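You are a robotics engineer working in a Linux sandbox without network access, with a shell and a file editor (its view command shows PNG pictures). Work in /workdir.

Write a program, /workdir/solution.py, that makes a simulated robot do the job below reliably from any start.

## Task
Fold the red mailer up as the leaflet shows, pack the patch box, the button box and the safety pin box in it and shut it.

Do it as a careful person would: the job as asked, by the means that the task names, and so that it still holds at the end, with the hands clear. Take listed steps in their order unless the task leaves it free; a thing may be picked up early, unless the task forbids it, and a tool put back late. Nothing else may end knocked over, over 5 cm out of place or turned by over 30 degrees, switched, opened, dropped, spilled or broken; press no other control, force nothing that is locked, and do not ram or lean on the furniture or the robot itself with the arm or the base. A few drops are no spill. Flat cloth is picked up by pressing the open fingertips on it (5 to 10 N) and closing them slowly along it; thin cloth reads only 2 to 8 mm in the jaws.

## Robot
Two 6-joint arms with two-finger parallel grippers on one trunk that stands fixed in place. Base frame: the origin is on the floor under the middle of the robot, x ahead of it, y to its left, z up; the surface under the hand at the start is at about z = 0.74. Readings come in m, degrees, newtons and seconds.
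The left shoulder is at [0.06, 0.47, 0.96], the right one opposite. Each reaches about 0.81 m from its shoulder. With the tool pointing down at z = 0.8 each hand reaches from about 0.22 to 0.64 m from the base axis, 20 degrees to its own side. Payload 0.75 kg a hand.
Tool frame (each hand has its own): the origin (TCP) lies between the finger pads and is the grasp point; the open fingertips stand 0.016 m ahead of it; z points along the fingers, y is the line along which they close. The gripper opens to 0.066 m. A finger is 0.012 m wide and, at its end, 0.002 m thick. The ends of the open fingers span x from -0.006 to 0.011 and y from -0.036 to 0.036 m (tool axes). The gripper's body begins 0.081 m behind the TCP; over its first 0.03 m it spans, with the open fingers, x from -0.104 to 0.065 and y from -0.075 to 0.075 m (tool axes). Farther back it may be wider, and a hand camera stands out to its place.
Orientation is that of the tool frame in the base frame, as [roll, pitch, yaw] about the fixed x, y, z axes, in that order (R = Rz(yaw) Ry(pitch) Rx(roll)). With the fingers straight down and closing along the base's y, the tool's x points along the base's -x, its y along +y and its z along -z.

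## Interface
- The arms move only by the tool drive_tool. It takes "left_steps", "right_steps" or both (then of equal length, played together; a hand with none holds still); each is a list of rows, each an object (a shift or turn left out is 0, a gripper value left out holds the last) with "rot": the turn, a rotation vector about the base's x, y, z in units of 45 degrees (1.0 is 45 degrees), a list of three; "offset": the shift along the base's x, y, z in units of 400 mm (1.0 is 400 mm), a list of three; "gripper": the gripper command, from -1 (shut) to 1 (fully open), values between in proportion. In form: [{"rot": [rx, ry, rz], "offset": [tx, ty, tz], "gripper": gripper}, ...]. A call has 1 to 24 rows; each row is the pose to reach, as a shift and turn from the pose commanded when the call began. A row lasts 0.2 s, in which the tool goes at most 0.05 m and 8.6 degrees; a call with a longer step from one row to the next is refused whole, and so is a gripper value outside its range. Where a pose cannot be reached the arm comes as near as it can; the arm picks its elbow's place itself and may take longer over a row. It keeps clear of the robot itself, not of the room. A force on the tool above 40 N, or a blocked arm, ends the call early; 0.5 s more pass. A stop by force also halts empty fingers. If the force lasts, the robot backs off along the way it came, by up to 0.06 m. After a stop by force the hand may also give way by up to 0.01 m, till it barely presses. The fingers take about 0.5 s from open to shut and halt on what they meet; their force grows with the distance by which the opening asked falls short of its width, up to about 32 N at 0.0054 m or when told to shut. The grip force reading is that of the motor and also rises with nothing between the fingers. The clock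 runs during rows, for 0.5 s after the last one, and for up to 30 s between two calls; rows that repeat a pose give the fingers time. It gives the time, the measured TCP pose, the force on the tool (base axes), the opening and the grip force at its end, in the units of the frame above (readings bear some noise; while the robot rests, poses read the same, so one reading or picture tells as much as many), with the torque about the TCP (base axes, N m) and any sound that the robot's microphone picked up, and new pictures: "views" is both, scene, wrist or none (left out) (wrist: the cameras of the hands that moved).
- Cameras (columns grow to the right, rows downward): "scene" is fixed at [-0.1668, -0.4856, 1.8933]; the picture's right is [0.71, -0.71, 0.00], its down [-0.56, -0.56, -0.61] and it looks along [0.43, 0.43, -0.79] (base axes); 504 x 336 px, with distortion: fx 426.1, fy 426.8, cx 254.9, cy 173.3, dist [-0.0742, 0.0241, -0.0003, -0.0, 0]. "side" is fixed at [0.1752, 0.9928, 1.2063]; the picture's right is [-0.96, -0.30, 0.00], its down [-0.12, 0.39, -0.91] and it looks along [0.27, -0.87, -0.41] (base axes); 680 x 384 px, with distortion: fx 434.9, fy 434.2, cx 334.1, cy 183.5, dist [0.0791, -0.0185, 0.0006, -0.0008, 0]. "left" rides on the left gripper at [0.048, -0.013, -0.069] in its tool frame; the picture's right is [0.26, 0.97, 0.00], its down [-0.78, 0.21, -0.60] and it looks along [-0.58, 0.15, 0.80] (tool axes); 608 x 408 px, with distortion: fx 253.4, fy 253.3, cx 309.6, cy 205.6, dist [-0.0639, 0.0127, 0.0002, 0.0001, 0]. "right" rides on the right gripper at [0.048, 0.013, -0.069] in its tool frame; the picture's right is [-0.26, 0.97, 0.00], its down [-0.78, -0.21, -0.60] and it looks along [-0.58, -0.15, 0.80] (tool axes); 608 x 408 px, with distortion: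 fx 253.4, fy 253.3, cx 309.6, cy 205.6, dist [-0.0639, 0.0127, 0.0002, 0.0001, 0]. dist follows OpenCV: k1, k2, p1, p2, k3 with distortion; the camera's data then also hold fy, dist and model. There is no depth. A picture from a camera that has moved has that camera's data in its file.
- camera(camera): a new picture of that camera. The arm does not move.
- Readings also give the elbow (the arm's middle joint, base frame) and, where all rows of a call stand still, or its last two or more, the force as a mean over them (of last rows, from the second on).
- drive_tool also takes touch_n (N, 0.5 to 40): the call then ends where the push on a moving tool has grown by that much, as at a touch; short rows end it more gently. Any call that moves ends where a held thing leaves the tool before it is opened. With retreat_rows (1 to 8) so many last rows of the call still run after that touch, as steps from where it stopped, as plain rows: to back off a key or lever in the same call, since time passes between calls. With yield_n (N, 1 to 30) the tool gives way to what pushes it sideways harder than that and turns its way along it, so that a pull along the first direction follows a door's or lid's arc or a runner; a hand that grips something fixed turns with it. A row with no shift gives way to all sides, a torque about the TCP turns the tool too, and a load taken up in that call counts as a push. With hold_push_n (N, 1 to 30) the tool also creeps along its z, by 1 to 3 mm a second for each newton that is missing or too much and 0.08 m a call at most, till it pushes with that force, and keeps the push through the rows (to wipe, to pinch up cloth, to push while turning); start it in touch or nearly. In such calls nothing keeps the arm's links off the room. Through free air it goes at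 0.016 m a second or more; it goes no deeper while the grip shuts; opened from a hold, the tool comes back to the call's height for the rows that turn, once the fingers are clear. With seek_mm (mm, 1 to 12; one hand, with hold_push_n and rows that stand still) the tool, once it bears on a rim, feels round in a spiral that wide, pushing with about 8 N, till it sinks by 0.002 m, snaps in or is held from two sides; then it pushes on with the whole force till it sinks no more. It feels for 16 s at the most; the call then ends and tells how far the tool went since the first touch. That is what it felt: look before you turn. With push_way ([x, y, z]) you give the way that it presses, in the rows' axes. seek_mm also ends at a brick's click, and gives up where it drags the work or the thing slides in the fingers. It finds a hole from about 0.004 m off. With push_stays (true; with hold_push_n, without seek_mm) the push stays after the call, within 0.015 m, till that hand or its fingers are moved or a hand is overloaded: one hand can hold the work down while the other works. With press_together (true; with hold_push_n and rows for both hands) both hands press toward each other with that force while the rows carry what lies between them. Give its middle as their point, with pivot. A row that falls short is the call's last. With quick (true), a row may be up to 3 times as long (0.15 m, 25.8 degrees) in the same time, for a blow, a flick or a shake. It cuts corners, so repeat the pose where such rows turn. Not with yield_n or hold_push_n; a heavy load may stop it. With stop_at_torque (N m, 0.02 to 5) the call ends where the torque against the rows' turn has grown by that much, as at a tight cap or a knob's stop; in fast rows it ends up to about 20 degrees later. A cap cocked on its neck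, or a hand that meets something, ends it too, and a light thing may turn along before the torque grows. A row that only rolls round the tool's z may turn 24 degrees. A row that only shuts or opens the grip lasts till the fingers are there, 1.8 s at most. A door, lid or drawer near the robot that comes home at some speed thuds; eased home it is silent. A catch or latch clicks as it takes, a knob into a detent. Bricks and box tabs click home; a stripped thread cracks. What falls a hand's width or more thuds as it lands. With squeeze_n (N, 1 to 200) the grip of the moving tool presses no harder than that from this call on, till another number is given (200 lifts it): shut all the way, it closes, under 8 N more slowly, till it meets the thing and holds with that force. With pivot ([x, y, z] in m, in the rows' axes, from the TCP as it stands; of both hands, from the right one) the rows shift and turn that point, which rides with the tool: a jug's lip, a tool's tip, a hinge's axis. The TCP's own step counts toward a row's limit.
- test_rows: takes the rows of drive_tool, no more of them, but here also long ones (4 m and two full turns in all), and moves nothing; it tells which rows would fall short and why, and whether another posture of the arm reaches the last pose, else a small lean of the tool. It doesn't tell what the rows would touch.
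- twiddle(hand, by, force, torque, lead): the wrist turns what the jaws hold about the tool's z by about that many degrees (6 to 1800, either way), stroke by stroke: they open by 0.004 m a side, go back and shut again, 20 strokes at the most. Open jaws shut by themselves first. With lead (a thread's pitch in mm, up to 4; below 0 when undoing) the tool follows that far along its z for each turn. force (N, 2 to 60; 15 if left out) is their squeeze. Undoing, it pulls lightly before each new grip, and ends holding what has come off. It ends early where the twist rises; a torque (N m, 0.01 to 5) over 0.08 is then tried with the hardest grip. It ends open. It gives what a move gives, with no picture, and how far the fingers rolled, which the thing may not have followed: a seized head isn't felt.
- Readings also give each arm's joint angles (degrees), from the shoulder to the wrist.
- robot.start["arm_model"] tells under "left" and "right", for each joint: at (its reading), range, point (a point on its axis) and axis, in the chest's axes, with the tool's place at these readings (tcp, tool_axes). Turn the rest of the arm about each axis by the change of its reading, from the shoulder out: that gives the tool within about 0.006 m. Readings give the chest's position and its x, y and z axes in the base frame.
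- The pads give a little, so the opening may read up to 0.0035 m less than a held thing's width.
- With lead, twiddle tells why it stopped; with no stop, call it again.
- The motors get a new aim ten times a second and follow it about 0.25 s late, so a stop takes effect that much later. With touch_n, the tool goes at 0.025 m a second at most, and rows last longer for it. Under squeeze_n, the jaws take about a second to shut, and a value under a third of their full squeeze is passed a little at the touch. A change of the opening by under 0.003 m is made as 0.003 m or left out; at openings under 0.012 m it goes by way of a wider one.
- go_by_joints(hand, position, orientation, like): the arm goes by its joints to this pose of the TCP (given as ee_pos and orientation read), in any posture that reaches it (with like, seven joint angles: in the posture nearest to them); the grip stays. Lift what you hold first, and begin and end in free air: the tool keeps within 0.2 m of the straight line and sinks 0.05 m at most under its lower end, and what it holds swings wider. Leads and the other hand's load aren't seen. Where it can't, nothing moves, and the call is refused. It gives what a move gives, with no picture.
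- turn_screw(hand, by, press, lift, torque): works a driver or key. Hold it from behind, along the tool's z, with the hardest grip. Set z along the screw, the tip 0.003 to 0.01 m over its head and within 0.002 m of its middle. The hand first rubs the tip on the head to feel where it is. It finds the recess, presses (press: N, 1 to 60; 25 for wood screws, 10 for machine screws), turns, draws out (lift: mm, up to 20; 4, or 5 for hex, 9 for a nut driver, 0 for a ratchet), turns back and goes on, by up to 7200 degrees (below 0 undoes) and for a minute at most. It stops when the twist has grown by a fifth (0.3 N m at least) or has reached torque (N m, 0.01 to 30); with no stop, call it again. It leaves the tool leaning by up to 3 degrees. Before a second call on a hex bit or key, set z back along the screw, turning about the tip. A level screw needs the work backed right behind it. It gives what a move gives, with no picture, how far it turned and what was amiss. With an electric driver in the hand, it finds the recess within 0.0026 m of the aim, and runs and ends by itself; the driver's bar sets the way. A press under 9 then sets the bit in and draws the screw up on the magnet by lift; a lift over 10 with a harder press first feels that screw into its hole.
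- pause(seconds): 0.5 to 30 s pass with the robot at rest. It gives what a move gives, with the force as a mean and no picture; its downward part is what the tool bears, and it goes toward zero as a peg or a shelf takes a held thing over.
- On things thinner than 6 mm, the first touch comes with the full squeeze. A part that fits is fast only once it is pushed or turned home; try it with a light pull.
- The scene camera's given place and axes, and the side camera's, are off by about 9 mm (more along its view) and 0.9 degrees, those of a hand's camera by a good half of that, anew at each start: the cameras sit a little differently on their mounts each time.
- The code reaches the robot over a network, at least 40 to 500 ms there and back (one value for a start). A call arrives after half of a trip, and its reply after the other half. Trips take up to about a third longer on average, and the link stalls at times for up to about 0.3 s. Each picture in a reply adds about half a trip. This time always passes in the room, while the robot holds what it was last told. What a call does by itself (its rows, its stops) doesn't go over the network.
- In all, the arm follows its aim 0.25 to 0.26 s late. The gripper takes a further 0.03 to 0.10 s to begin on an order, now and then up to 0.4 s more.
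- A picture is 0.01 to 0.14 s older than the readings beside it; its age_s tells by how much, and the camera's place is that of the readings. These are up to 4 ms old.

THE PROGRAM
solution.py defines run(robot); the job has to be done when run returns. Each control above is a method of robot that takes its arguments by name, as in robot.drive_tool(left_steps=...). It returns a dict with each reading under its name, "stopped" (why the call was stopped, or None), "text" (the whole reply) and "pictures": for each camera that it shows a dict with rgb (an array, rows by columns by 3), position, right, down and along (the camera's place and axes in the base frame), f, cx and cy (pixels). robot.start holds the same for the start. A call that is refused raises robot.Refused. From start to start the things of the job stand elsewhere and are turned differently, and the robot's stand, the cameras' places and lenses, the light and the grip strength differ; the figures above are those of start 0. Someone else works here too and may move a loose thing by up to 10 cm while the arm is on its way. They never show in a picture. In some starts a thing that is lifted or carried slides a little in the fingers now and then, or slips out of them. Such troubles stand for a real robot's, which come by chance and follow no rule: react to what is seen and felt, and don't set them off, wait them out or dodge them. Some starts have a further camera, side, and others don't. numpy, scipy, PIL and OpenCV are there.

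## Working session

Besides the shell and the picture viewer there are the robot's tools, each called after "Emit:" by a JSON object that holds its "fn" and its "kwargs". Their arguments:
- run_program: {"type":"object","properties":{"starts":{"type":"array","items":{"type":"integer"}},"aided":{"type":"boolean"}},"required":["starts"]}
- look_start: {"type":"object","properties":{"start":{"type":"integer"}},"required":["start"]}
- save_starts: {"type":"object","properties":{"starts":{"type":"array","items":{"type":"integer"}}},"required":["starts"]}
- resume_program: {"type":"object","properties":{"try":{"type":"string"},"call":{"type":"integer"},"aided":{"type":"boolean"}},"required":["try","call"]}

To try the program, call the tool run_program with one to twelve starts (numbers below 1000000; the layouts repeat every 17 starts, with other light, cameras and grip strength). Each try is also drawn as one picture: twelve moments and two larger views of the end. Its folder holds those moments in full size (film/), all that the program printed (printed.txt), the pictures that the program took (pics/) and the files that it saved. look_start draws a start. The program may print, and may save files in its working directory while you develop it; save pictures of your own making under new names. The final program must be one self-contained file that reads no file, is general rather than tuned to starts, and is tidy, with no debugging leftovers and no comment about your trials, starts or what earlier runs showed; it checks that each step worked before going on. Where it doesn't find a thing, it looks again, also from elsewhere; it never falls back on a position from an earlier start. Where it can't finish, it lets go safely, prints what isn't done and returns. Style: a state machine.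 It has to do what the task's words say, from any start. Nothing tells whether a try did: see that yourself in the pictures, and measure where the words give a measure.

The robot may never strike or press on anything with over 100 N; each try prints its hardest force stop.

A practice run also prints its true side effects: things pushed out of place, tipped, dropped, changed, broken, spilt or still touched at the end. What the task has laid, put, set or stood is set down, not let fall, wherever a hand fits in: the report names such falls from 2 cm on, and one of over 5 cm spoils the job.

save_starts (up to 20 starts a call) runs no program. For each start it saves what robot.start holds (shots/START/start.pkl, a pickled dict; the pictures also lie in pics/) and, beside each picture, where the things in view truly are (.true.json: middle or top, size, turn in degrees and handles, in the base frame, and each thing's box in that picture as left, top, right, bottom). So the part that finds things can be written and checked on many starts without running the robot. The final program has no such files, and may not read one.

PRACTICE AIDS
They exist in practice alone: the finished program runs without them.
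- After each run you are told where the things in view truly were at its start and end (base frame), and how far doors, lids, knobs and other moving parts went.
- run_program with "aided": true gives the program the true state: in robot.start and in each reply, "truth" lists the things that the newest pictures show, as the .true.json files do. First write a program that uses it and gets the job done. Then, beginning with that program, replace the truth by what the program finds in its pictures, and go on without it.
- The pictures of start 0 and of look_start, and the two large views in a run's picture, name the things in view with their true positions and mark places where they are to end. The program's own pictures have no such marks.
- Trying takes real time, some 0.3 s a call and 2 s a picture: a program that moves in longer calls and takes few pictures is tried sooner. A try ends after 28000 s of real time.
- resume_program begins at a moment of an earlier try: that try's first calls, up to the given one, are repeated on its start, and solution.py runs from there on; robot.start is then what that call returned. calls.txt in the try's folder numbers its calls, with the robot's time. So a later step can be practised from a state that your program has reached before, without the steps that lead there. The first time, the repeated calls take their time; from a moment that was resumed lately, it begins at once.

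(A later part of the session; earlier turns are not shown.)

```bash
cd /workdir && cat src/f_boxes* dev2.py
```

```text
STATIONS = [Place(*v) for v in ((0.44, 0.165, 29), (0.43, 0.17, 30), (0.43, 0.18, 33))]
SEARCH = ((0.42, -0.06), (0.45, -0.25), (0.3, -0.2), (0.36, 0.06))
GAP = (0.004, 0.0095)
ROW = {'patch box': 52, 'button box': -55}


class Boxes(Bench):
    """The steps that move the three boxes, all with the right hand."""

    def clear(self, poses, gap=0.01, angles=None, place=None):
        """Whether the open hand stays this far off the mailer in these poses."""
        P = np.vstack([p + HAND_POINTS @ R.T for p, R, *_ in poses])
        return gap_to_mailer(P, place or self.place, angles or self.angles) > gap

    def look_over(self, target, swing):
        """Pictures of this part of the table from the right hand and the fixed camera."""
        pose = self.gaze(self.right, target, swing, 8, 0, 0.3)
        if pose is None or not self.clear([pose]):
            return []
        self.rig.jump(self.right, pose)
        views = self.rig.look(self.right, self.scene)
        self.free |= bare_table(views[0])
        return views

    def look_for(self, box):
        """Searches for a box, first where it was last seen."""
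        targets = ([] if box.centre is None else [box.centre]) + [A([x, y, TABLE]) for x, y in SEARCH]
        for swing, target in itertools.product((40, -30), targets):
            self.rest(self.right)
            if box.find(self.look_over(target, swing)):
                return
        raise Trouble(f'the {box.name} cannot be found')

    def find_boxes(self):
        views = [view for x, y in SEARCH[:3] for view in self.look_over(A([x, y, TABLE]), 40)]
        for box in self.cartons:
            if not box.find(views):
                self.look_for(box)
            self.free |= box.covers(CELLS, (0.012, 0.012))
        self.free = cv2.morphologyEx(self.free.astype('uint8'), cv2.MORPH_CLOSE, np.ones((3, 3))) > 0
        self.station = self.choose_station()
        return True

    def choose_station(self):
        """Where the front and back walls are folded: the first place at which the blank's far half has room."""
        room = clearance(self.free)

        def margin(place):
            P = RIM @ place.R.T + place.t
            return min(cells(room, P[P[:, 0] > 0.45]).min(), 0.018)

        return max(STATIONS, key=margin)

    def packing_axes(self, place):
        return place.R @ aim(0, 10, 180)

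    def packing_grasp(self, box, gap=0.0, angles=None, place=None):
        """Axes with which the hand can take a box and carry it into the mailer, or None."""
        place = place or self.place
        goal = place.at(0, 0, 100), self.packing_axes(place)
        for azimuth in sorted((wrap(box.yaw), wrap(box.yaw + 180)), key=lambda a: abs(a + 40)):
            R = aim(azimuth, 10, 180)
            poses = [(box.centre + EZ * up, R) for up in (-0.003, 0.04)]
            if abs(azimuth) < 165 and self.right.reaches(poses + [goal]) and self.clear(poses, gap, angles, place):
                return R
        return None

    def spots(self, box):
        """The box in all places that keep out of the folding's way and from which it can be packed, the best first."""
        X, Y, _ = np.moveaxis(MIDDLE.local(CELLS), -1, 0)
        taken = ~self.free | ((abs(X) < 72) & (Y > -300)) | under_mailer(self.station.local(CELLS) / 1000, margin=0.015)
        room, found = clearance(~taken), []
        for x, y, yaw in itertools.product(np.arange(0.24, 0.61, 0.01), np.arange(-0.37, -0.15, 0.008), (0, -90)):
            spot = copy.copy(box)
            spot.centre, spot.yaw = A([x, y, TABLE + box.size[2] / 2]), yaw
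            spare = cells(room, spot.footprint()).min()
            if spare > 0.007 and self.packing_grasp(spot, 0.015, TRAY, MIDDLE) is not None:
                found.append((math.hypot(x - 0.5, y + 0.27) - 3 * min(spare, 0.02), spot))
        return [spot for _, spot in sorted(found, key=lambda pair: pair[0])]

    def plan_parking(self, waiting):
        """The place for the first of these boxes that leaves room for the rest, or None."""
        def apart(spots, other):
            return [(spot, P) for spot, P in spots if not other.covers(P, GAP).any()]

        def first(choices):
            return next((spot for spot, _ in choices[0]
                         if len(choices) == 1 or first([apart(spots, spot) for spots in choices[1:]])), None)

        choices = [[(spot, spot.footprint(GAP)) for spot in self.spots(box)] for box in waiting]
        for i, other in itertools.product(range(len(waiting)), self.cartons):
            if other not in waiting[:i + 1]:
                choices[i] = apart(choices[i], other)
        return first(choices)

    def hover(self, box, choose):
        """Brings the open hand over a box and makes sure of its place; choose() gives the hand's axes."""
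        arm, sure = self.right, False
        for _ in range(5):
            R, thought = choose(), box.centre
            if R is None:
                return None
            self.rig.jump(arm, (thought + EZ * 0.07, R))
            self.rig.move(arm, (thought + EZ * 0.04, R, OPEN))
            views = self.rig.look(arm)
            seen = box.fit(views, box.centre, box.yaw) or box.find(views)
            if not (seen or sure):
                self.look_for(box)
            near = np.linalg.norm(box.centre - thought) < 0.012
            if near and (seen or sure):
                return choose()
            sure = near
        return None

    def pick(self, box, R):
        """Takes the box by its long sides and lifts it a little."""
        arm, at = self.right, box.centre - EZ * 0.003
        self.rig.move(arm, (at + EZ * 0.018, R, box.size[1] + 0.014))
        self.rig.settle(arm)
        self.rig.move(arm, (at, R, None), step=0.006, touch_n=16)
        self.rig.move(arm, *[(at, R, 0)] * 3, squeeze_n=10)
        if not self.has(box):
            self.back_off(arm)
            return False
        self.carried = box
        self.rig.move(arm, (at + EZ * 0.028, R, 0), step=0.012, carrying=True)
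        return True

    def has(self, box):
        return self.pinches(self.right, box.size[1] * 1000 - 5, box.size[1] * 1000 + 3)

    def set_down(self, box, centre, R, spare):
        """Lowers the carried box to this place and opens the fingers by the spare width."""
        arm = self.right
        p, axes = arm.tip()
        yaw = math.degrees(math.atan2(axes[1, 1], axes[0, 1])) - 90
        if box.fit(self.rig.look(arm), p + EZ * 0.003, yaw, held=True):
            centre = centre - R[:, 0] * (axes[:, 0] @ (box.centre - p - EZ * 0.003)) * [1, 1, 0]
        if not self.has(box):
            raise Stopped(arm, f'the {box.name} has slipped out')
        at = centre - EZ * 0.0035
        self.rig.move(arm, (A([*at[:2], p[2]]), R, 0), (at + EZ * 0.018, R, 0), step=0.02, carrying=True)
        self.rig.settle(arm)
        self.rig.move(arm, (at, R, 0), step=0.005, carrying=True)
        self.carried = None
        self.rig.move(arm, *[(at, R, box.size[1] + spare)] * 2, squeeze_n=200)
        self.rig.move(arm, (at + EZ * 0.02, R, None), (A([*at[:2], max(p[2], TABLE + 0.05)]), R, None), step=0.015)
        box.centre, box.yaw, box.pitch = centre, math.degrees(math.atan2(R[1, 1], R[0, 1])) - 90, 0

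    def slide(self, box, R, centre, yaw, offset=(0, 0, 0), height=0.05):
        """Presses on top of a box with the fingertips and slides it to the given place."""
        arm, top = self.right, offset + EZ * (box.size[2] / 2 + 0.0049 * abs(R[2, 0]))
        turn = rz(wrap(yaw - box.yaw, 180))
        start, end = (box.centre + top, R, 0.016), (centre + turn @ top, turn @ R, 0.016)
        self.rig.move(arm, (start[0] + EZ * height, *start[1:]), (start[0] + EZ * 0.006, *start[1:]))
        self.rig.settle(arm)
        self.rig.move(arm, start, (*start, -EZ * 8), (*end, -EZ * 8), end, (end[0] + EZ * 0.01, *end[1:]), step=0.005)
        self.rig.move(arm, (end[0] + EZ * height, end[1], OPEN))
        box.centre, box.yaw = centre, yaw

    def draw_near(self, box):
        """Slides a box that lies too far off toward the right shoulder."""
        toward = unit((box.centre - self.right.shoulder) * [1, 1, 0])
        azimuth = math.degrees(math.atan2(toward[1], toward[0]))
        R = self.hover(box, lambda: next((R for R in (aim(azimuth, tilt) for tilt in (25, 35, 45))
                                          if self.right.reaches([(box.centre + EZ * up, R) for up in (0, 0.07)])), None))
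        if R is None:
            raise Trouble(f'the {box.name} is out of reach')
        self.slide(box, R, box.centre - toward * 0.06, box.yaw)

    def park(self, box):
        """Sets a box aside, out of the way of the folding."""
        arm, waiting = self.right, [box] + [b for b in self.cartons if b is not box and b.name not in self.parked]
        spot = self.plan_parking(waiting)
        if spot is None:
            raise Trouble('there is no room to set the boxes aside')
        centre, yaw = spot.centre, spot.yaw

        def ways():
            for tilt, azimuth, end in itertools.product((10, -10, 22, -22, -32), (box.yaw, box.yaw + 180), (yaw, yaw + 180)):
                poses = [(box.centre + EZ * up, aim(azimuth, tilt, 180)) for up in (0.07, -0.003)]
                if abs(wrap(end - azimuth)) < 150 and arm.reaches(poses + [(centre, aim(end, tilt, 180))]):
                    yield poses[0][1], aim(end, tilt, 180)
            yield None, None

        if self.hover(box, lambda: next(ways())[0]) is None:
            self.draw_near(box)
            return False
        R, final = next(ways())
        if not self.pick(box, R):
            return False
        self.rig.move(arm, (centre + EZ * 0.025, final, 0), carrying=True)
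        self.set_down(box, centre, final, 0.012)
        self.parked.add(box.name)
        return box.fit(self.rig.look(arm), box.centre, box.yaw)

    def corners(self, box):
        """The least and the greatest X and Y of a box in the mailer's frame."""
        P = self.place.local(box.footprint())[:, :2]
        return P.min(0), P.max(0)

    def look_inside(self, box):
        """Measures the mailer and a box that has been put into it."""
        self.go(self.right, ((-5, self.place.local(box.centre)[1] / 2, 110), aim(0, 10, 180), 66))
        self.survey(self.right)
        views = self.rig.look(self.right)
        return box.fit(views, box.centre, box.yaw) or box.find(views, CARD)

    def pack(self, box):
        """Carries a box round the lid's wing and sets it down in the mailer, as far to its side as the fingers allow."""
        arm = self.right
        self.hold(self.left, on_wall)
        if box.name in ROW:
            y = np.clip(ROW[box.name], -27, 18)
        else:
            y = (self.corners(self.cartons[0])[0][1] + self.corners(self.cartons[1])[1][1]) / 2
        x, R = self.place.local(box.centre)[0], aim(0, 10, 180)
        self.jump(arm, ((-20, -260, 120), R))
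        self.go(arm, ((x, -265, 90), R, 66))
        grasp = self.hover(box, lambda: self.packing_grasp(box))
        if grasp is None or not self.pick(box, grasp):
            return False
        self.go(arm, ((x, -250, 35), R), ((-5, -240, 35), R), ((-5, -150, 100), R), ((0, y, 100), R), carrying=True)
        self.set_down(box, self.place.at(3, y, 11), self.packing_axes(self.place), 0.012 if box.name in ROW else 0.005)
        return self.look_inside(box)

    def stow(self, box):
        """Slides a packed box to its place in the row, clear of where the lid's flaps come down."""
        side = np.sign(ROW.get(box.name, 0))
        y = ROW.get(box.name, self.place.local(box.centre)[1])
        low, high = self.corners(box)
        if low[0] > -50 and max(high[1], -low[1]) < 81.5 and abs((low + high)[1] / 2 - y) < 3:
            self.go(self.right, ((-20, -260, 120), aim(0, 10, 180), 66))
            return True
        self.slide(box, self.place.R @ aim(30 * side, 18, 180), self.place.at(3, y, 11), self.place.yaw,
                   self.place.R @ A([0, -0.008 * side, 0]), 0.08)
        self.look_inside(box)
        return False
# appended to the real program in dev builds: logging, truth comparison, checkpoints
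import sys; sys.path.insert(0,'/workdir')
import lab, pickle, time
NAMES={'front':'front wall','back':'back wall','lid':'lid','tuck':'tuck flap'}
for _s,_w in (('l','left'),('r','right')):
    NAMES.update({_s+'fe':_w+' front ear',_s+'be':_w+' back ear',_s+'w':_w+' lid wing',_s+'o':_w+' outer wall',_s+'t':_w+' wall top',_s+'i':_w+' inner wall'})
def exact_place(T):
    m=T['red mailer']; pl=Place(m['centre'][0],m['centre'][1],m['yaw']+90); U=[(0,0)]; V=[m['centre'][:2]]
    for n,u in (('front wall',(-59,0)),('back wall',(59,0)),('left outer wall',(0,98.3)),('right outer wall',(0,-98.3))):
        if n in T: U.append(u); V.append(T[n]['pivot'][:2])
    U=A(U)/1000; V=A(V); f=least_squares(lambda x:np.append((U@rz(x[2])[:2,:2].T+x[:2]-V).ravel(),(x[2]-pl.yaw)*.001),[pl.x,pl.y,pl.yaw]); return Place(*f.x)
class Dev(Job):
    def true(self):
        P=self.rig.robot; return {k:P.ALL[n]['now'] for k,n in NAMES.items() if n in P.ALL}
    def perr(self):
        T=self.rig.robot.ALL
        if 'red mailer' not in T: return '(%.3f %.3f %.0f)'%(self.place.x,self.place.y,self.place.yaw)
        e=exact_place(T); return '(%.3f %.3f %.0f) err %.1f %.1f %.1f'%(e.x,e.y,e.yaw,*e.local(self.place.t)[:2],self.place.yaw-e.yaw)+(' tilt%d'%T['red mailer']['tilt'] if T['red mailer']['tilt'] else '')
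    def survey(self,*arms,**g):
        P=self.rig.robot; before=(self.place,dict(self.angles)); look=self.rig.look; got=[]
        self.rig.look=lambda *e:(got.append(look(*e)),got[-1])[1]
        try: best=super().survey(*arms,**g)
        finally: del self.rig.look
        t=self.true(); ks=[k for k in self.angles if k in g or (k in('front','back','lid') and abs(self.angles[k])>3) or abs(t.get(k,self.angles[k])-self.angles[k])>5]
        print('   [%d] survey %s h%d/%d v%.1f '%(P.n,self.perr(),best['hits'],best['sought'],best['vague']*1000)+' '.join('%s=%.0f%s'%(k,self.angles[k],'/%.0f'%t[k] if k in t else '') for k in ks))
        pickle.dump(dict(n=P.n,views=[dict(v.__dict__,rgb=v.rgb.astype('uint8')) for v in got[0]],place=before[0].__dict__,angles=before[1],guess=g,true=t,T=dict(P.ALL)),open('sv_%04d.pkl'%P.n,'wb'))
        return best
    def pinches(self,arm,a,b):
        ok=super().pinches(arm,a,b); print('   [%d] width %.1f%s'%(self.rig.robot.n,arm.width*1000,'' if ok else ' !!')); return ok
    def take_sights(self,c):
        ok=super().take_sights(c); print('   sights',[len(e.sights) for e in (self.scene,*self.rig.arms)],'fingers',[len(a.finger_fits) for a in self.rig.arms],'miss %.2f'%MISS[-1] if MISS else '',self.place and self.perr(),self.left.offsets,self.right.offsets); return ok
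    def boxes(self):
        T=self.rig.robot.ALL; out=[]
        for b in self.cartons:
            if b.centre is None: continue
            s='%s (%.3f %.3f %.0f)'%(b.name[:3],*b.centre[:2],wrap(b.yaw,180))
            if b.name in T: t=T[b.name]; s+=' err %s'%np.append((b.centre-t['centre'])*1e3,wrap(b.yaw-t['yaw'],180)).round()+(' tilt%d'%t['tilt'] if t.get('tilt') else '')
            out.append(s)
        return '; '.join(out)
    def attempt(self,name,step,args):
        P=self.rig.robot; i=[s[0] for s in self.states()].index(name)
        if STOP and name==STOP: raise Trouble('dev stop')
        print('[%d] t=%.0f #%d %s'%(P.n,P.time,i,name)); lab.save2(self,P.n,i)
        ok=super().attempt(name,step,args)
        if 'box' in name: print('   ',self.boxes())
        if not ok: print('   FAILED',name,' '.join('%s=%.0f'%kv for kv in self.true().items() if abs(kv[1])>3))
        return ok
MISS=[]; _cal=calibrate
def calibrate(*a):
    r=_cal(*a); MISS.append(r[1]); return r
def body(P):
    PROXY.append(P)
    if RESUME:
        job,i=lab.load2(*RESUME,P,globals()); job.holds={k:(globals()[v[0]],v[1][-2::-1]) if isinstance(v[0],str) else v for k,v in job.holds.items()}; job.work(i if START is None else START)
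    else: Dev(P).work()
def run(robot): lab.main(robot,body)
_fit=Carton.fit; PROXY=[]
def _cfit(self,views,centre,yaw,far=0.008,held=False):
    ok=_fit(self,views,centre,yaw,far,held)
    if PROXY:
        P=PROXY[0]; pickle.dump(dict(views=[dict(v.__dict__,rgb=v.rgb.astype('uint8')) for v in views],name=self.name,centre=centre,yaw=yaw,held=held,ok=ok,T=P.ALL.get(self.name)),open('bx_%04d_%s.pkl'%(P.n,self.name[:3]),'wb'))
        if not ok: print('   [%d] no fit %s'%(P.n,self.name))
    return ok
Carton.fit=_cfit
```

```bash
cd /workdir && cat src/b1* src/b2*
```

```text
class View:
    """A picture with its lens and the place of its camera."""

    def __init__(self, picture):
        self.rgb = picture['rgb'].astype('float32')
        f = picture['f']
        self.K = A([[f, 0, picture['cx']], [0, picture.get('fy', f), picture['cy']], [0, 0, 1]])
        self.dist = A(picture.get('dist', [0] * 5), float)
        u, _, v = np.linalg.svd(np.column_stack([picture[k] for k in ('right', 'down', 'along')]))
        self.R, self.t = u @ v, A(picture['position'], float)
        self.slack = (0.0007, 0.003)

    def pixel(self, Q):
        """Pixels of points that are given in the camera's frame."""
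        z = np.maximum(Q[..., 2], 1e-3)
        x, y = Q[..., 0] / z, Q[..., 1] / z
        k1, k2, p1, p2, k3 = self.dist
        r2 = np.minimum(x * x + y * y, 2.5)
        g = 1 + r2 * (k1 + r2 * (k2 + r2 * k3))
        u = x * g + 2 * p1 * x * y + p2 * (r2 + 2 * x * x)
        v = y * g + p1 * (r2 + 2 * y * y) + 2 * p2 * x * y
        return np.stack([self.K[0, 0] * u + self.K[0, 2], self.K[1, 1] * v + self.K[1, 2]], -1)

    def project(self, P):
        return self.pixel((P - self.t) @ self.R)

    def inside(self, uv, margin=4):
        h, w = self.rgb.shape[:2]
        return ((uv[..., 0] > margin) & (uv[..., 0] < w - 1 - margin)
                & (uv[..., 1] > margin) & (uv[..., 1] < h - 1 - margin))

    def sees(self, P):
        Q = (P - self.t) @ self.R
        return (Q[..., 2] > 0.5 * np.linalg.norm(Q, axis=-1)) & self.inside(self.pixel(Q))

    def sample(self, uv):
        uv = uv.astype('float32')
        return cv2.remap(self.rgb, uv[..., 0], uv[..., 1], cv2.INTER_LINEAR)

    def normals(self, Q, along, outward):
        """Unit normals in the picture of edges that run along `along` through the points Q."""
        uv = self.pixel(Q)
        d = self.pixel(Q + along * 1e-4) - uv
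        n = np.column_stack([d[:, 1], -d[:, 0]]) / (np.linalg.norm(d, axis=1, keepdims=True) + 1e-12)
        return uv, n * np.where(np.sum((self.pixel(Q + outward * 1e-4) - uv) * n, 1) < 0, -1, 1)[:, None]

    def gradients(self, Q, n):
        """How far the pixels move along n when the points Q move by a metre along each axis."""
        uv = self.pixel(Q)
        return np.stack([np.sum((self.pixel(Q + e * 1e-5) - uv) * n, 1) / 1e-5 for e in np.eye(3)], 1)


def excess(c, i, j):
    """By what share the colours c hold more of channel i than of channel j."""
    return (c[..., i] - c[..., j]) / (c[..., i] + c[..., j] + 6)


def redness(c):
    return excess(c, 0, 1)


def is_card(c):
    return (redness(c) > 0.2) & (excess(c, 1, 2) < 0.2)


def is_yellow(c):
    return (excess(c, 1, 2) > 0.3) & (redness(c) > 0) & (redness(c) < 0.24)


def is_blue(c):
    return (excess(c, 2, 0) > 0.1) & (excess(c, 2, 1) > 0.08)


def is_green(c):
    return (redness(c) < -0.21) & (excess(c, 1, 2) > 0.1)


def is_white(c):
    return (c.min(-1) > 0.76 * c.max(-1)) & (c.min(-1) > 80) & (redness(c) > -0.045)


def is_table(c):
    green = c[..., 1]
    return (redness(c) < np.where(green > 30, -0.02, -0.04)) & (green > 14) & (green > 0.97 * c[..., 2])


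def card_on_table(c):
    """Rates each step of the profiles c as a change from card to table."""
    red, table = redness(c), is_table(c)
    ok = (red[:, :-14] > 0.17) & (red[:, 2:-12] > 0.17) & table[:, 12:-2] & table[:, 14:]
    return np.where(ok, red[:, 5:-9] - red[:, 9:-5], -9), c[..., 0] - c[..., 1]


def card_on_light(c):
    """The same, where the background may also be something as light as the card's red."""
    red, green = redness(c), c[..., 1]
    clear = is_table(c)[:, 12:] | ((red[:, 12:] < 0.05) & (green[:, 12:] > 1.1 * c[:, :-12, 0]))
    ok = (red[:, :-14] > 0.17) & (red[:, 2:-12] > 0.17) & clear[:, :-2] & clear[:, 2:]
    return np.where(ok, red[:, 5:-9] - red[:, 9:-5], -9), c[..., 0] - green


def cut_on_card(c):
    """Rates each step of the profiles c as the middle of a pale cut edge with red card on both sides."""
    red = redness(c)
    sides = np.minimum(red[:, :-14], red[:, 14:])
    middle = (red[:, 6:-8] + red[:, 7:-7] + red[:, 8:-6]) / 3
    dip = np.maximum(np.percentile(red, 70, axis=1, keepdims=True) - 0.03 - red, 0)
    return np.where(sides > 0.25, sides - middle - 0.04, -9), -200 * (np.cumsum(dip, 1) - dip / 2)


def finger_on_light(c):
    """Rates each step of the profiles c as a change from a dark finger to something lighter."""
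    v = c.max(2)
    dark, light = np.maximum(v[:, :-14], v[:, 2:-12]), np.minimum(v[:, 12:-2], v[:, 14:])
    ok = (dark < 70) & (light > 1.6 * dark + 12)
    return np.where(ok, (v[:, 9:-5] - v[:, 5:-9]) / (light + 5) - 0.1, -9), -v


def find_edges(view, uv, n, reach, rate):
    """Looks along the normals n for the edge that `rate` describes; gives its pixels and which are found."""
    steps = np.arange(-reach - 4, reach + 4.01, 0.5)
    score, level = rate(view.sample(uv[:, None] + n[:, None] * steps[None, :, None]))
    score = score - 0.003 * abs(steps[7:-7])
    rows, k = np.arange(len(uv)), score.argmax(1)
    window = level[rows[:, None], k[:, None] + np.arange(15)]
    high, low = window[:, :3].mean(1, keepdims=True), window[:, -3:].mean(1, keepdims=True)
    share = np.clip((window - low) / np.maximum(high - low, 1), -0.2, 1.2)
    found = uv + n * (steps[k + 7] + (share.sum(1) - 7.5) * 0.5)[:, None]
    return found, (score[rows, k] > 0) & view.inside(found)


def fit_pose(view, R, t, edges, rate, reaches, slack):
    """Fits the pose (R, t) of a rigid thing in the camera's frame to its edges in the picture."""
    R0, t0 = R, t
    for reach in reaches:
        P, along, outward = edges(-R.T @ t)
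        Q = P @ R.T + t
        uv, n = view.normals(Q, along @ R.T, outward @ R.T)
        found, good = find_edges(view, uv, n, reach, rate)
        good &= (Q[:, 2] > 0.02) & view.inside(uv)
        if good.sum() < 15:
            return None
        P, n, found = P[good], n[good], found[good]
        for _ in range(6):
            Q = P @ R.T + t
            miss = np.sum((found - view.pixel(Q)) * n, 1)
            G = view.gradients(Q, n)
            J = np.hstack([G, np.cross(Q, G)])
            scale = max(0.5, min(reach / 2, 1.5 * np.median(abs(miss))))
            weight = 1 / (1 + (miss / scale) ** 2)
            info = J.T @ (J * weight[:, None])
            gone = np.append(t - R @ R0.T @ t0, rotv(R @ R0.T))
            prior = (2 * scale / np.repeat(slack, 3)) ** 2
            x = np.linalg.solve(info + np.diag(prior), J.T @ (weight * miss) - prior * gone)
            R, t = rotm(x[3:]) @ R, rotm(x[3:]) @ t + x[:3]
    return dict(R=R, t=t, info=info, hits=int((abs(miss) < 1).sum()), found=len(miss))


def outline_points(gap=0.001):
    """Points round each flat panel: its number, the points, their outward normals and which border on card."""
    shapes = [(p[3] * 1e4).astype('float32') for p in PANELS.values()]
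    found = []
    for part, (name, (_, _, _, poly)) in enumerate(PANELS.items()):
        for a, b in zip(poly, np.roll(poly, -1, 0)):
            length, d = np.linalg.norm(b - a), unit(b - a)
            out, count = A([d[1], -d[0]]), int(length / 0.004) - 1
            for s in np.linspace(0.004, length - 0.004, count) if count > 1 else [length / 2]:
                p = a + d * s
                covered = any(cv2.pointPolygonTest(shape, tuple((p + out * e) * 1e4), False) >= 0
                              for shape in shapes for e in (0.001, gap))
                if not (name in ('li', 'ri') and abs(p[1]) > 0.248 and 0.016 < abs(p[0]) < 0.046):
                    found.append((part, [*p, 0], [*out, 0], covered))
    return [A(column) for column in zip(*found)]


def make_rim():
    _, points, normals, covered = outline_points(0.007)
    return points[~covered], normals[~covered]


RIM, RIM_NORMALS = make_rim()


def blank_edges(eye):
    facing = np.sum((eye - RIM) * RIM_NORMALS, 1) > 0
    return RIM + np.where(facing, CARD / 2, CARD)[:, None] * EZ, np.cross(EZ, RIM_NORMALS), RIM_NORMALS


def fit_blank(view, place):
    """The pose of the flat blank in the camera's frame, if enough of its outline is seen."""
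    fit = fit_pose(view, view.R.T @ place.R, view.R.T @ (place.t - view.t), blank_edges, card_on_table,
                   (40, 25, 14, 8, 4, 3), (0.04, 0.15))
    return fit if fit and fit['hits'] > 70 and fit['hits'] > 0.85 * fit['found'] else None


def finger_edges(width):
    """The edges of both fingertips that the hand's camera sees, in the frame of the tips."""
    points, along, outward = [], [], []
    for s in (1, -1):
        mirror = A([1, s, 1])
        for start, d, steps in (([4.86, 2.29, 0], [0.205, 0.415, -1], np.linspace(3, 25, 12)),
                                ([-4.86, 0, 0], [-0.357, 0.097, -1], np.linspace(3, 25, 12)),
                                ([-4.86, 0, 0], [1, 0, 0], np.linspace(1.5, 8.2, 10))):
            for k in steps:
                p = A(start) + A(d) * k
                points.append((p / 1000 + EY * width / 2) * mirror)
                along.append(A(d) * mirror)
                outward.append(unit(p - [0, 2, -8]) * mirror)
    return A(points), A(along), A(outward)


def fit_shape(views, shape, x, slack, reaches):
    """Fits the parameters x of a jointed shape to its edges in several pictures, which may each be a little off.

    Gives the parameters, their spread, and for each edge point that was sought its part and if it was hit."""
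    start, x, size = A(x, float), A(x, float), len(x)
    views = [copy.copy(view) for view in views]
    slack = np.concatenate([slack, *(np.repeat(view.slack, 3) for view in views)])
    gone = np.zeros(len(slack))
    for reach in reaches:
        Rs, ts = shape.frames(x)
        nudged = [shape.frames(x + e * 1e-4) for e in np.eye(size)]
        dR, dt = A([R - Rs for R, _ in nudged]) / 1e-4, A([t - ts for _, t in nudged]) / 1e-4
        rows, misses, parts, seen = [np.zeros((0, len(slack)))], [[]], [[]], [np.zeros(0, bool)]
        for i, view in enumerate(views):
            pixels = int(np.clip(view.K[0, 0] * reach / np.linalg.norm(ts[0] - view.t), 3, 45))
            for rate, part, P, along, outward in shape.edges(view, Rs, ts):
                if len(P) == 0:
                    continue
                Q = (P - view.t) @ view.R
                uv, n = view.normals(Q, along @ view.R, outward @ view.R)
                found, good = find_edges(view, uv, n, pixels, rate)
                G = view.gradients(Q, n)
                local = np.einsum('nj,njk->nk', P - ts[part], Rs[part])
                J = np.zeros((len(P), len(slack)))
                J[:, :size] = np.einsum('nj,mnj->nm', G @ view.R.T,
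                                        np.einsum('mnjk,nk->mnj', dR[:, part], local) + dt[:, part])
                J[:, size + 6 * i:size + 6 * i + 6] = -np.hstack([G, np.cross(Q, G)])
                rows.append(J[good])
                misses.append(np.sum((found - uv) * n, 1)[good])
                parts.append(part)
                seen.append(good)
        J, miss, step = np.vstack(rows), np.concatenate(misses), np.zeros(len(slack))
        for _ in range(8):
            left = miss - J @ step
            scale = max(0.6, 1.5 * np.median(abs(left))) if len(left) else 1
            weight = 1 / (1 + (left / scale) ** 2) ** 2 / (2 * scale) ** 2
            info = J.T @ (J * weight[:, None]) + np.diag(slack ** -2.0)
            step = np.linalg.solve(info, J.T @ (weight * miss) - gone / slack ** 2)
        gone += step
        x = start + gone[:size]
        for view, v in zip(views, step[size:].reshape(-1, 6)):
            view.t, view.R = view.t + view.R @ v[:3], view.R @ rotm(v[3:])
    hit = np.concatenate(seen)
    hit[hit.copy()] = abs(miss - J @ step) < 1.2
    return x, np.sqrt(np.diag(np.linalg.inv(info)))[:size], np.concatenate(parts).astype(int), hit


class Mailer:
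    """The mailer as a jointed shape; its parameters are x, y, yaw and the angles of all creases."""

    names = list(PANELS)
    hulls = [cv2.convexHull(p[3].astype('float32'))[:, 0].astype(float) for p in PANELS.values()]
    part, points, normals, creased = outline_points()

    def frames(self, x):
        place, frames = Place(*x[:3]), panel_frames(dict(zip(self.names[1:], x[3:]))).values()
        return A([place.R @ R for R, _ in frames]), A([place.t + place.R @ (t + R[:, 2] * CARD / 2) for R, t in frames])

    def depth(self, eye, rays, Rs, ts):
        """How far along each ray the first panel lies."""
        first = np.full(len(rays), np.inf)
        for hull, R, t in zip(self.hulls, Rs, ts):
            origin, way = (eye - t) @ R, rays @ R
            far = -origin[2] / (way[:, 2] + 1e-12)
            out = (np.roll(hull, -1, 0) - hull)[:, ::-1] * [1, -1]
            within = np.all((origin[:2] + way[:, :2] * far[:, None]) @ out.T < np.sum(out * hull, 1), 1)
            first = np.where(within & (far > 0), np.minimum(first, far), first)
        return first

    def edges(self, view, Rs, ts):
        """The edges in view: those with no card behind them, and cut edges that show as lines on card."""
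        R = Rs[self.part]
        P = np.einsum('njk,nk->nj', R, self.points) + ts[self.part]
        out, up = np.einsum('njk,nk->nj', R, self.normals), R[:, :, 2]
        along, ray, far = np.cross(up, out), P - view.t, np.linalg.norm(P - view.t, axis=1)
        across = np.cross(along, ray)
        across *= (np.sign(np.sum(across * out, 1)) / np.linalg.norm(across, axis=1))[:, None]
        pixel, band = far / view.K[0, 0], CARD * abs(np.sum(across * up, 1))
        facing = (np.sum(ray * out, 1) < 0) & ~self.creased
        inner, here, close, outer = (self.depth(view.t, ray + across * (gap + k * pixel)[:, None], Rs, ts) * far - far
                                     for gap, k in ((0, -3), (-0.0002, 0), (0.0006, 0), (CARD / 2, 2.5)))
        outer = np.minimum(close, outer)
        shown = (here > -0.003) & np.isfinite(inner) & view.sees(P)
        rim = shown & np.isinf(outer)
        line = shown & facing & (outer > 0.008) & ~rim & (band > 0.5 * pixel) & (band < 6.5 * pixel)
        edge = P + across * np.where(self.creased, CARD / 2, band * np.where(facing, -0.1, 0.5))[:, None]
        return [(card_on_light, self.part[rim], edge[rim], along[rim], across[rim]),
                (cut_on_card, self.part[line], P[line], along[line], across[line])]


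def fit_mailer(views, place, angles, loose, far=0.012):
    """The mailer's place and crease angles as the pictures show them; loose: how far each angle may be off."""
    shape = Mailer()
    creases = shape.names[1:]
    x, spread, part, hit = fit_shape(
        views, shape, [place.x, place.y, place.yaw] + [angles.get(k, 0) for k in creases],
        [far, far, far * 300] + [loose.get(k, 0.7) for k in creases], (far, far * 0.6, 0.005, 0.003, 0.002))
    return dict(place=Place(*x[:3]), angles=dict(zip(creases, x[3:])), spread=dict(zip(creases, spread[3:])),
                vague=max(spread[0], spread[1], spread[2] / 500), hits=int(hit.sum()), sought=len(hit),
                share={k: (int(hit[part == i].sum()), int((part == i).sum())) for i, k in enumerate(shape.names)})


class Carton:
    """One of the small boxes as a shape; its parameters are its place, its yaw and its pitch."""

    def __init__(self, name, size, paint):
        self.name, self.size, self.paint = name, A(size) / 1000, paint
        self.centre, self.yaw, self.pitch = None, 0.0, 0.0

    def frames(self, x):
        return A([rz(x[3]) @ rot(EY, x[4])]), A([x[:3]])

    def edges(self, view, Rs, ts):
        """The edges of its silhouette."""
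        eye, half, found = (view.t - ts[0]) @ Rs[0], self.size / 2, []
        for i, j, k in ((0, 1, 2), (1, 2, 0), (2, 0, 1)):
            for a, b in ((1, 1), (1, -1), (-1, 1), (-1, -1)):
                if (a * eye[j] > half[j]) != (b * eye[k] > half[k]):
                    out = a * np.eye(3)[j] + b * np.eye(3)[k]
                    for s in np.arange(0.003 - half[i], half[i] - 0.002, 0.003):
                        found.append((out * half + s * np.eye(3)[i], np.eye(3)[i], out))
        P, along, out = (A(column) @ Rs[0].T for column in zip(*found))
        seen = view.sees(P + ts[0])
        return [(self.on_ground, np.zeros(seen.sum(), int), P[seen] + ts[0], along[seen], out[seen])]

    def on_ground(self, c):
        """Rates each step of the profiles c as a change from this box to the table or to card."""
        own = self.paint(c)
        ground, inside = (is_table(c) | is_card(c)) & ~own, own | is_white(c)
        ok = (inside[:, :-14] | inside[:, 2:-12] | inside[:, 4:-10]) & ground[:, 12:-2] & ground[:, 14:]
        tint = c / (c.sum(2, keepdims=True) + 12)
        score = np.where(ok, abs(tint[:, 5:-9] - tint[:, 9:-5]).sum(2), -9)
        beyond = tint[np.arange(len(c)), score.argmax(1) + 13]
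        return score, 500 * abs(tint - beyond[:, None]).sum(2)

    def footprint(self, margin=(0, 0)):
        """Points that cover its outline from above."""
        x, y = self.size[:2] / 2 + margin
        grid = np.stack(np.meshgrid(np.linspace(-x, x, 9), np.linspace(-y, y, 5), [0]), -1).reshape(-1, 3)
        return self.centre + grid @ rz(self.yaw).T

    def covers(self, P, margin=(0, 0)):
        """Which of the points lie over or under it."""
        return np.all(abs((P - self.centre) @ rz(self.yaw))[..., :2] < self.size[:2] / 2 + margin, -1)

    def fit(self, views, centre, yaw, far=0.008, held=False):
        """Takes the pose that the pictures show near the given one, if they show the box there."""
        x, spread, _, hit = fit_shape(views, self, [*centre, yaw, self.pitch if held else 0],
                                      [far, far, far if held else 0.002, 8, 10 if held else 0.3],
                                      (far, far * 0.6, 0.003, 0.002))
        if hit.sum() < (20 if held else 30) or max(spread[:2]) > 0.003:
            return False
        self.centre, self.yaw, self.pitch = x[:3], x[3], x[4]
        return True

    def find(self, views, height=0.0):
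        """Searches the pictures for it, lying flat at this height over the table."""
        top = TABLE + height + self.size[2]
        own, other = np.zeros((2, *GRID.shape[:2]), 'float32')
        for view in views:
            c = from_above(view, top)
            paint = self.paint(c)
            own += paint
            other += 0.5 * is_white(c) - ((is_table(c) | is_card(c)) & ~paint)
        half = self.size[:2] / 2
        for _ in range(3):
            score, centre, yaw = best_match(own + other, lambda P: np.where(
                np.all(abs(P) < half, -1), 1, -0.5 * np.all(abs(P) < half + 0.012, -1)), 0.07, range(0, 180, 6),
                cv2.blur(own, (9, 9)) > 0.15)
            if centre is None:
                break
            if self.fit(views, [*centre, top - self.size[2] / 2], yaw):
                return True
            own[np.linalg.norm(GRID - centre, axis=2) < 0.05] = 0
        return False


def from_above(view, height=TABLE):
    """The colours that a picture shows on a level plane, cell by cell; black where it does not see."""
    P = CELLS + EZ * (height - TABLE)
    steep = view.t[2] - height > 0.4 * np.linalg.norm(P - view.t, axis=2)
    return view.sample(view.project(P)) * (view.sees(P) & steep)[..., None]


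def best_match(evidence, template, radius, yaws, allowed=True):
    """The score, the place and the yaw at which a template agrees best with the evidence on the grid."""
    span = np.arange(-round(radius / CELL), round(radius / CELL) + 1) * CELL
    P, best = np.stack(np.meshgrid(span, span, indexing='ij'), -1), (0, None, None)
    for yaw in yaws:
        kernel = template(P @ rz(yaw)[:2, :2]).astype('float32')
        score = cv2.filter2D(evidence.astype('float32'), -1, kernel, borderType=cv2.BORDER_CONSTANT) * allowed
        if score.max() > best[0]:
            best = score.max(), GRID[np.unravel_index(score.argmax(), score.shape)], yaw
    return best


def under_mailer(P, names=PANELS, margin=0.0):
    """Which of the points, given in metres in the mailer's frame, lie on these panels of the flat blank."""
    within = np.zeros(P.shape[:-1], bool)
    for name, hull in zip(Mailer.names, Mailer.hulls):
        if name in names:
            out = A([unit(d) for d in np.roll(hull, -1, 0) - hull])[:, ::-1] * [1, -1]
            within |= np.all(P[..., :2] @ out.T < np.sum(out * hull, 1) + margin, -1)
    return within


def gap_to_mailer(P, place, angles):
    """How near the points come to any panel."""
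    P, gap = place.local(P) / 1000, np.inf
    for hull, (R, t) in zip(Mailer.hulls, panel_frames(angles).values()):
        Q, out = (P - t) @ R, A([unit(d) for d in np.roll(hull, -1, 0) - hull])[:, ::-1] * [1, -1]
        beside = (Q[:, :2] @ out.T - np.sum(out * hull, 1)).max(1)
        gap = min(gap, np.hypot(np.maximum(beside, 0), Q[:, 2] - CARD / 2).min() - CARD / 2)
    return gap


def find_blank(views):
    """Searches the pictures for the flat blank."""
    evidence = sum(is_card(c) * 1.0 - is_table(c) for c in map(from_above, views))
    score, centre, yaw = best_match(evidence, lambda P: under_mailer(P, margin=0.001), 0.33, range(-180, 180, 4))
    return Place(*centre, yaw) if score * CELL ** 2 > 0.04 else None


def bare_table(view):
    """The cells of the grid in which a picture shows the table's own colour."""
    c = cv2.blur(from_above(view), (2, 2))
    tint, green = c / (c.sum(2, keepdims=True) + 1e-6) - 1 / 3, is_table(c)
    if green.sum() < 500:
        return green & False
    usual = np.median(tint[green], 0)
    return green & (np.linalg.norm(tint - usual, axis=2) < 0.55 * np.linalg.norm(usual))


def cells(grid, P):
    """The values of a grid at these points."""
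    i, j = np.moveaxis(np.round((P[..., :2] - GRID[0, 0]) / CELL).astype(int), -1, 0)
    return grid[np.clip(i, 0, grid.shape[0] - 1), np.clip(j, 0, grid.shape[1] - 1)]


def clearance(free):
    """How far each cell of a grid lies from the nearest one that is not free."""
    return cv2.distanceTransform(free.astype('uint8'), cv2.DIST_L2, 5) * CELL


def make_cartons():
    return [Carton('patch box', (95, 52, 16), is_yellow), Carton('button box', (70, 46, 16), is_blue),
            Carton('safety pin box', (60, 40, 16), is_green)]
```

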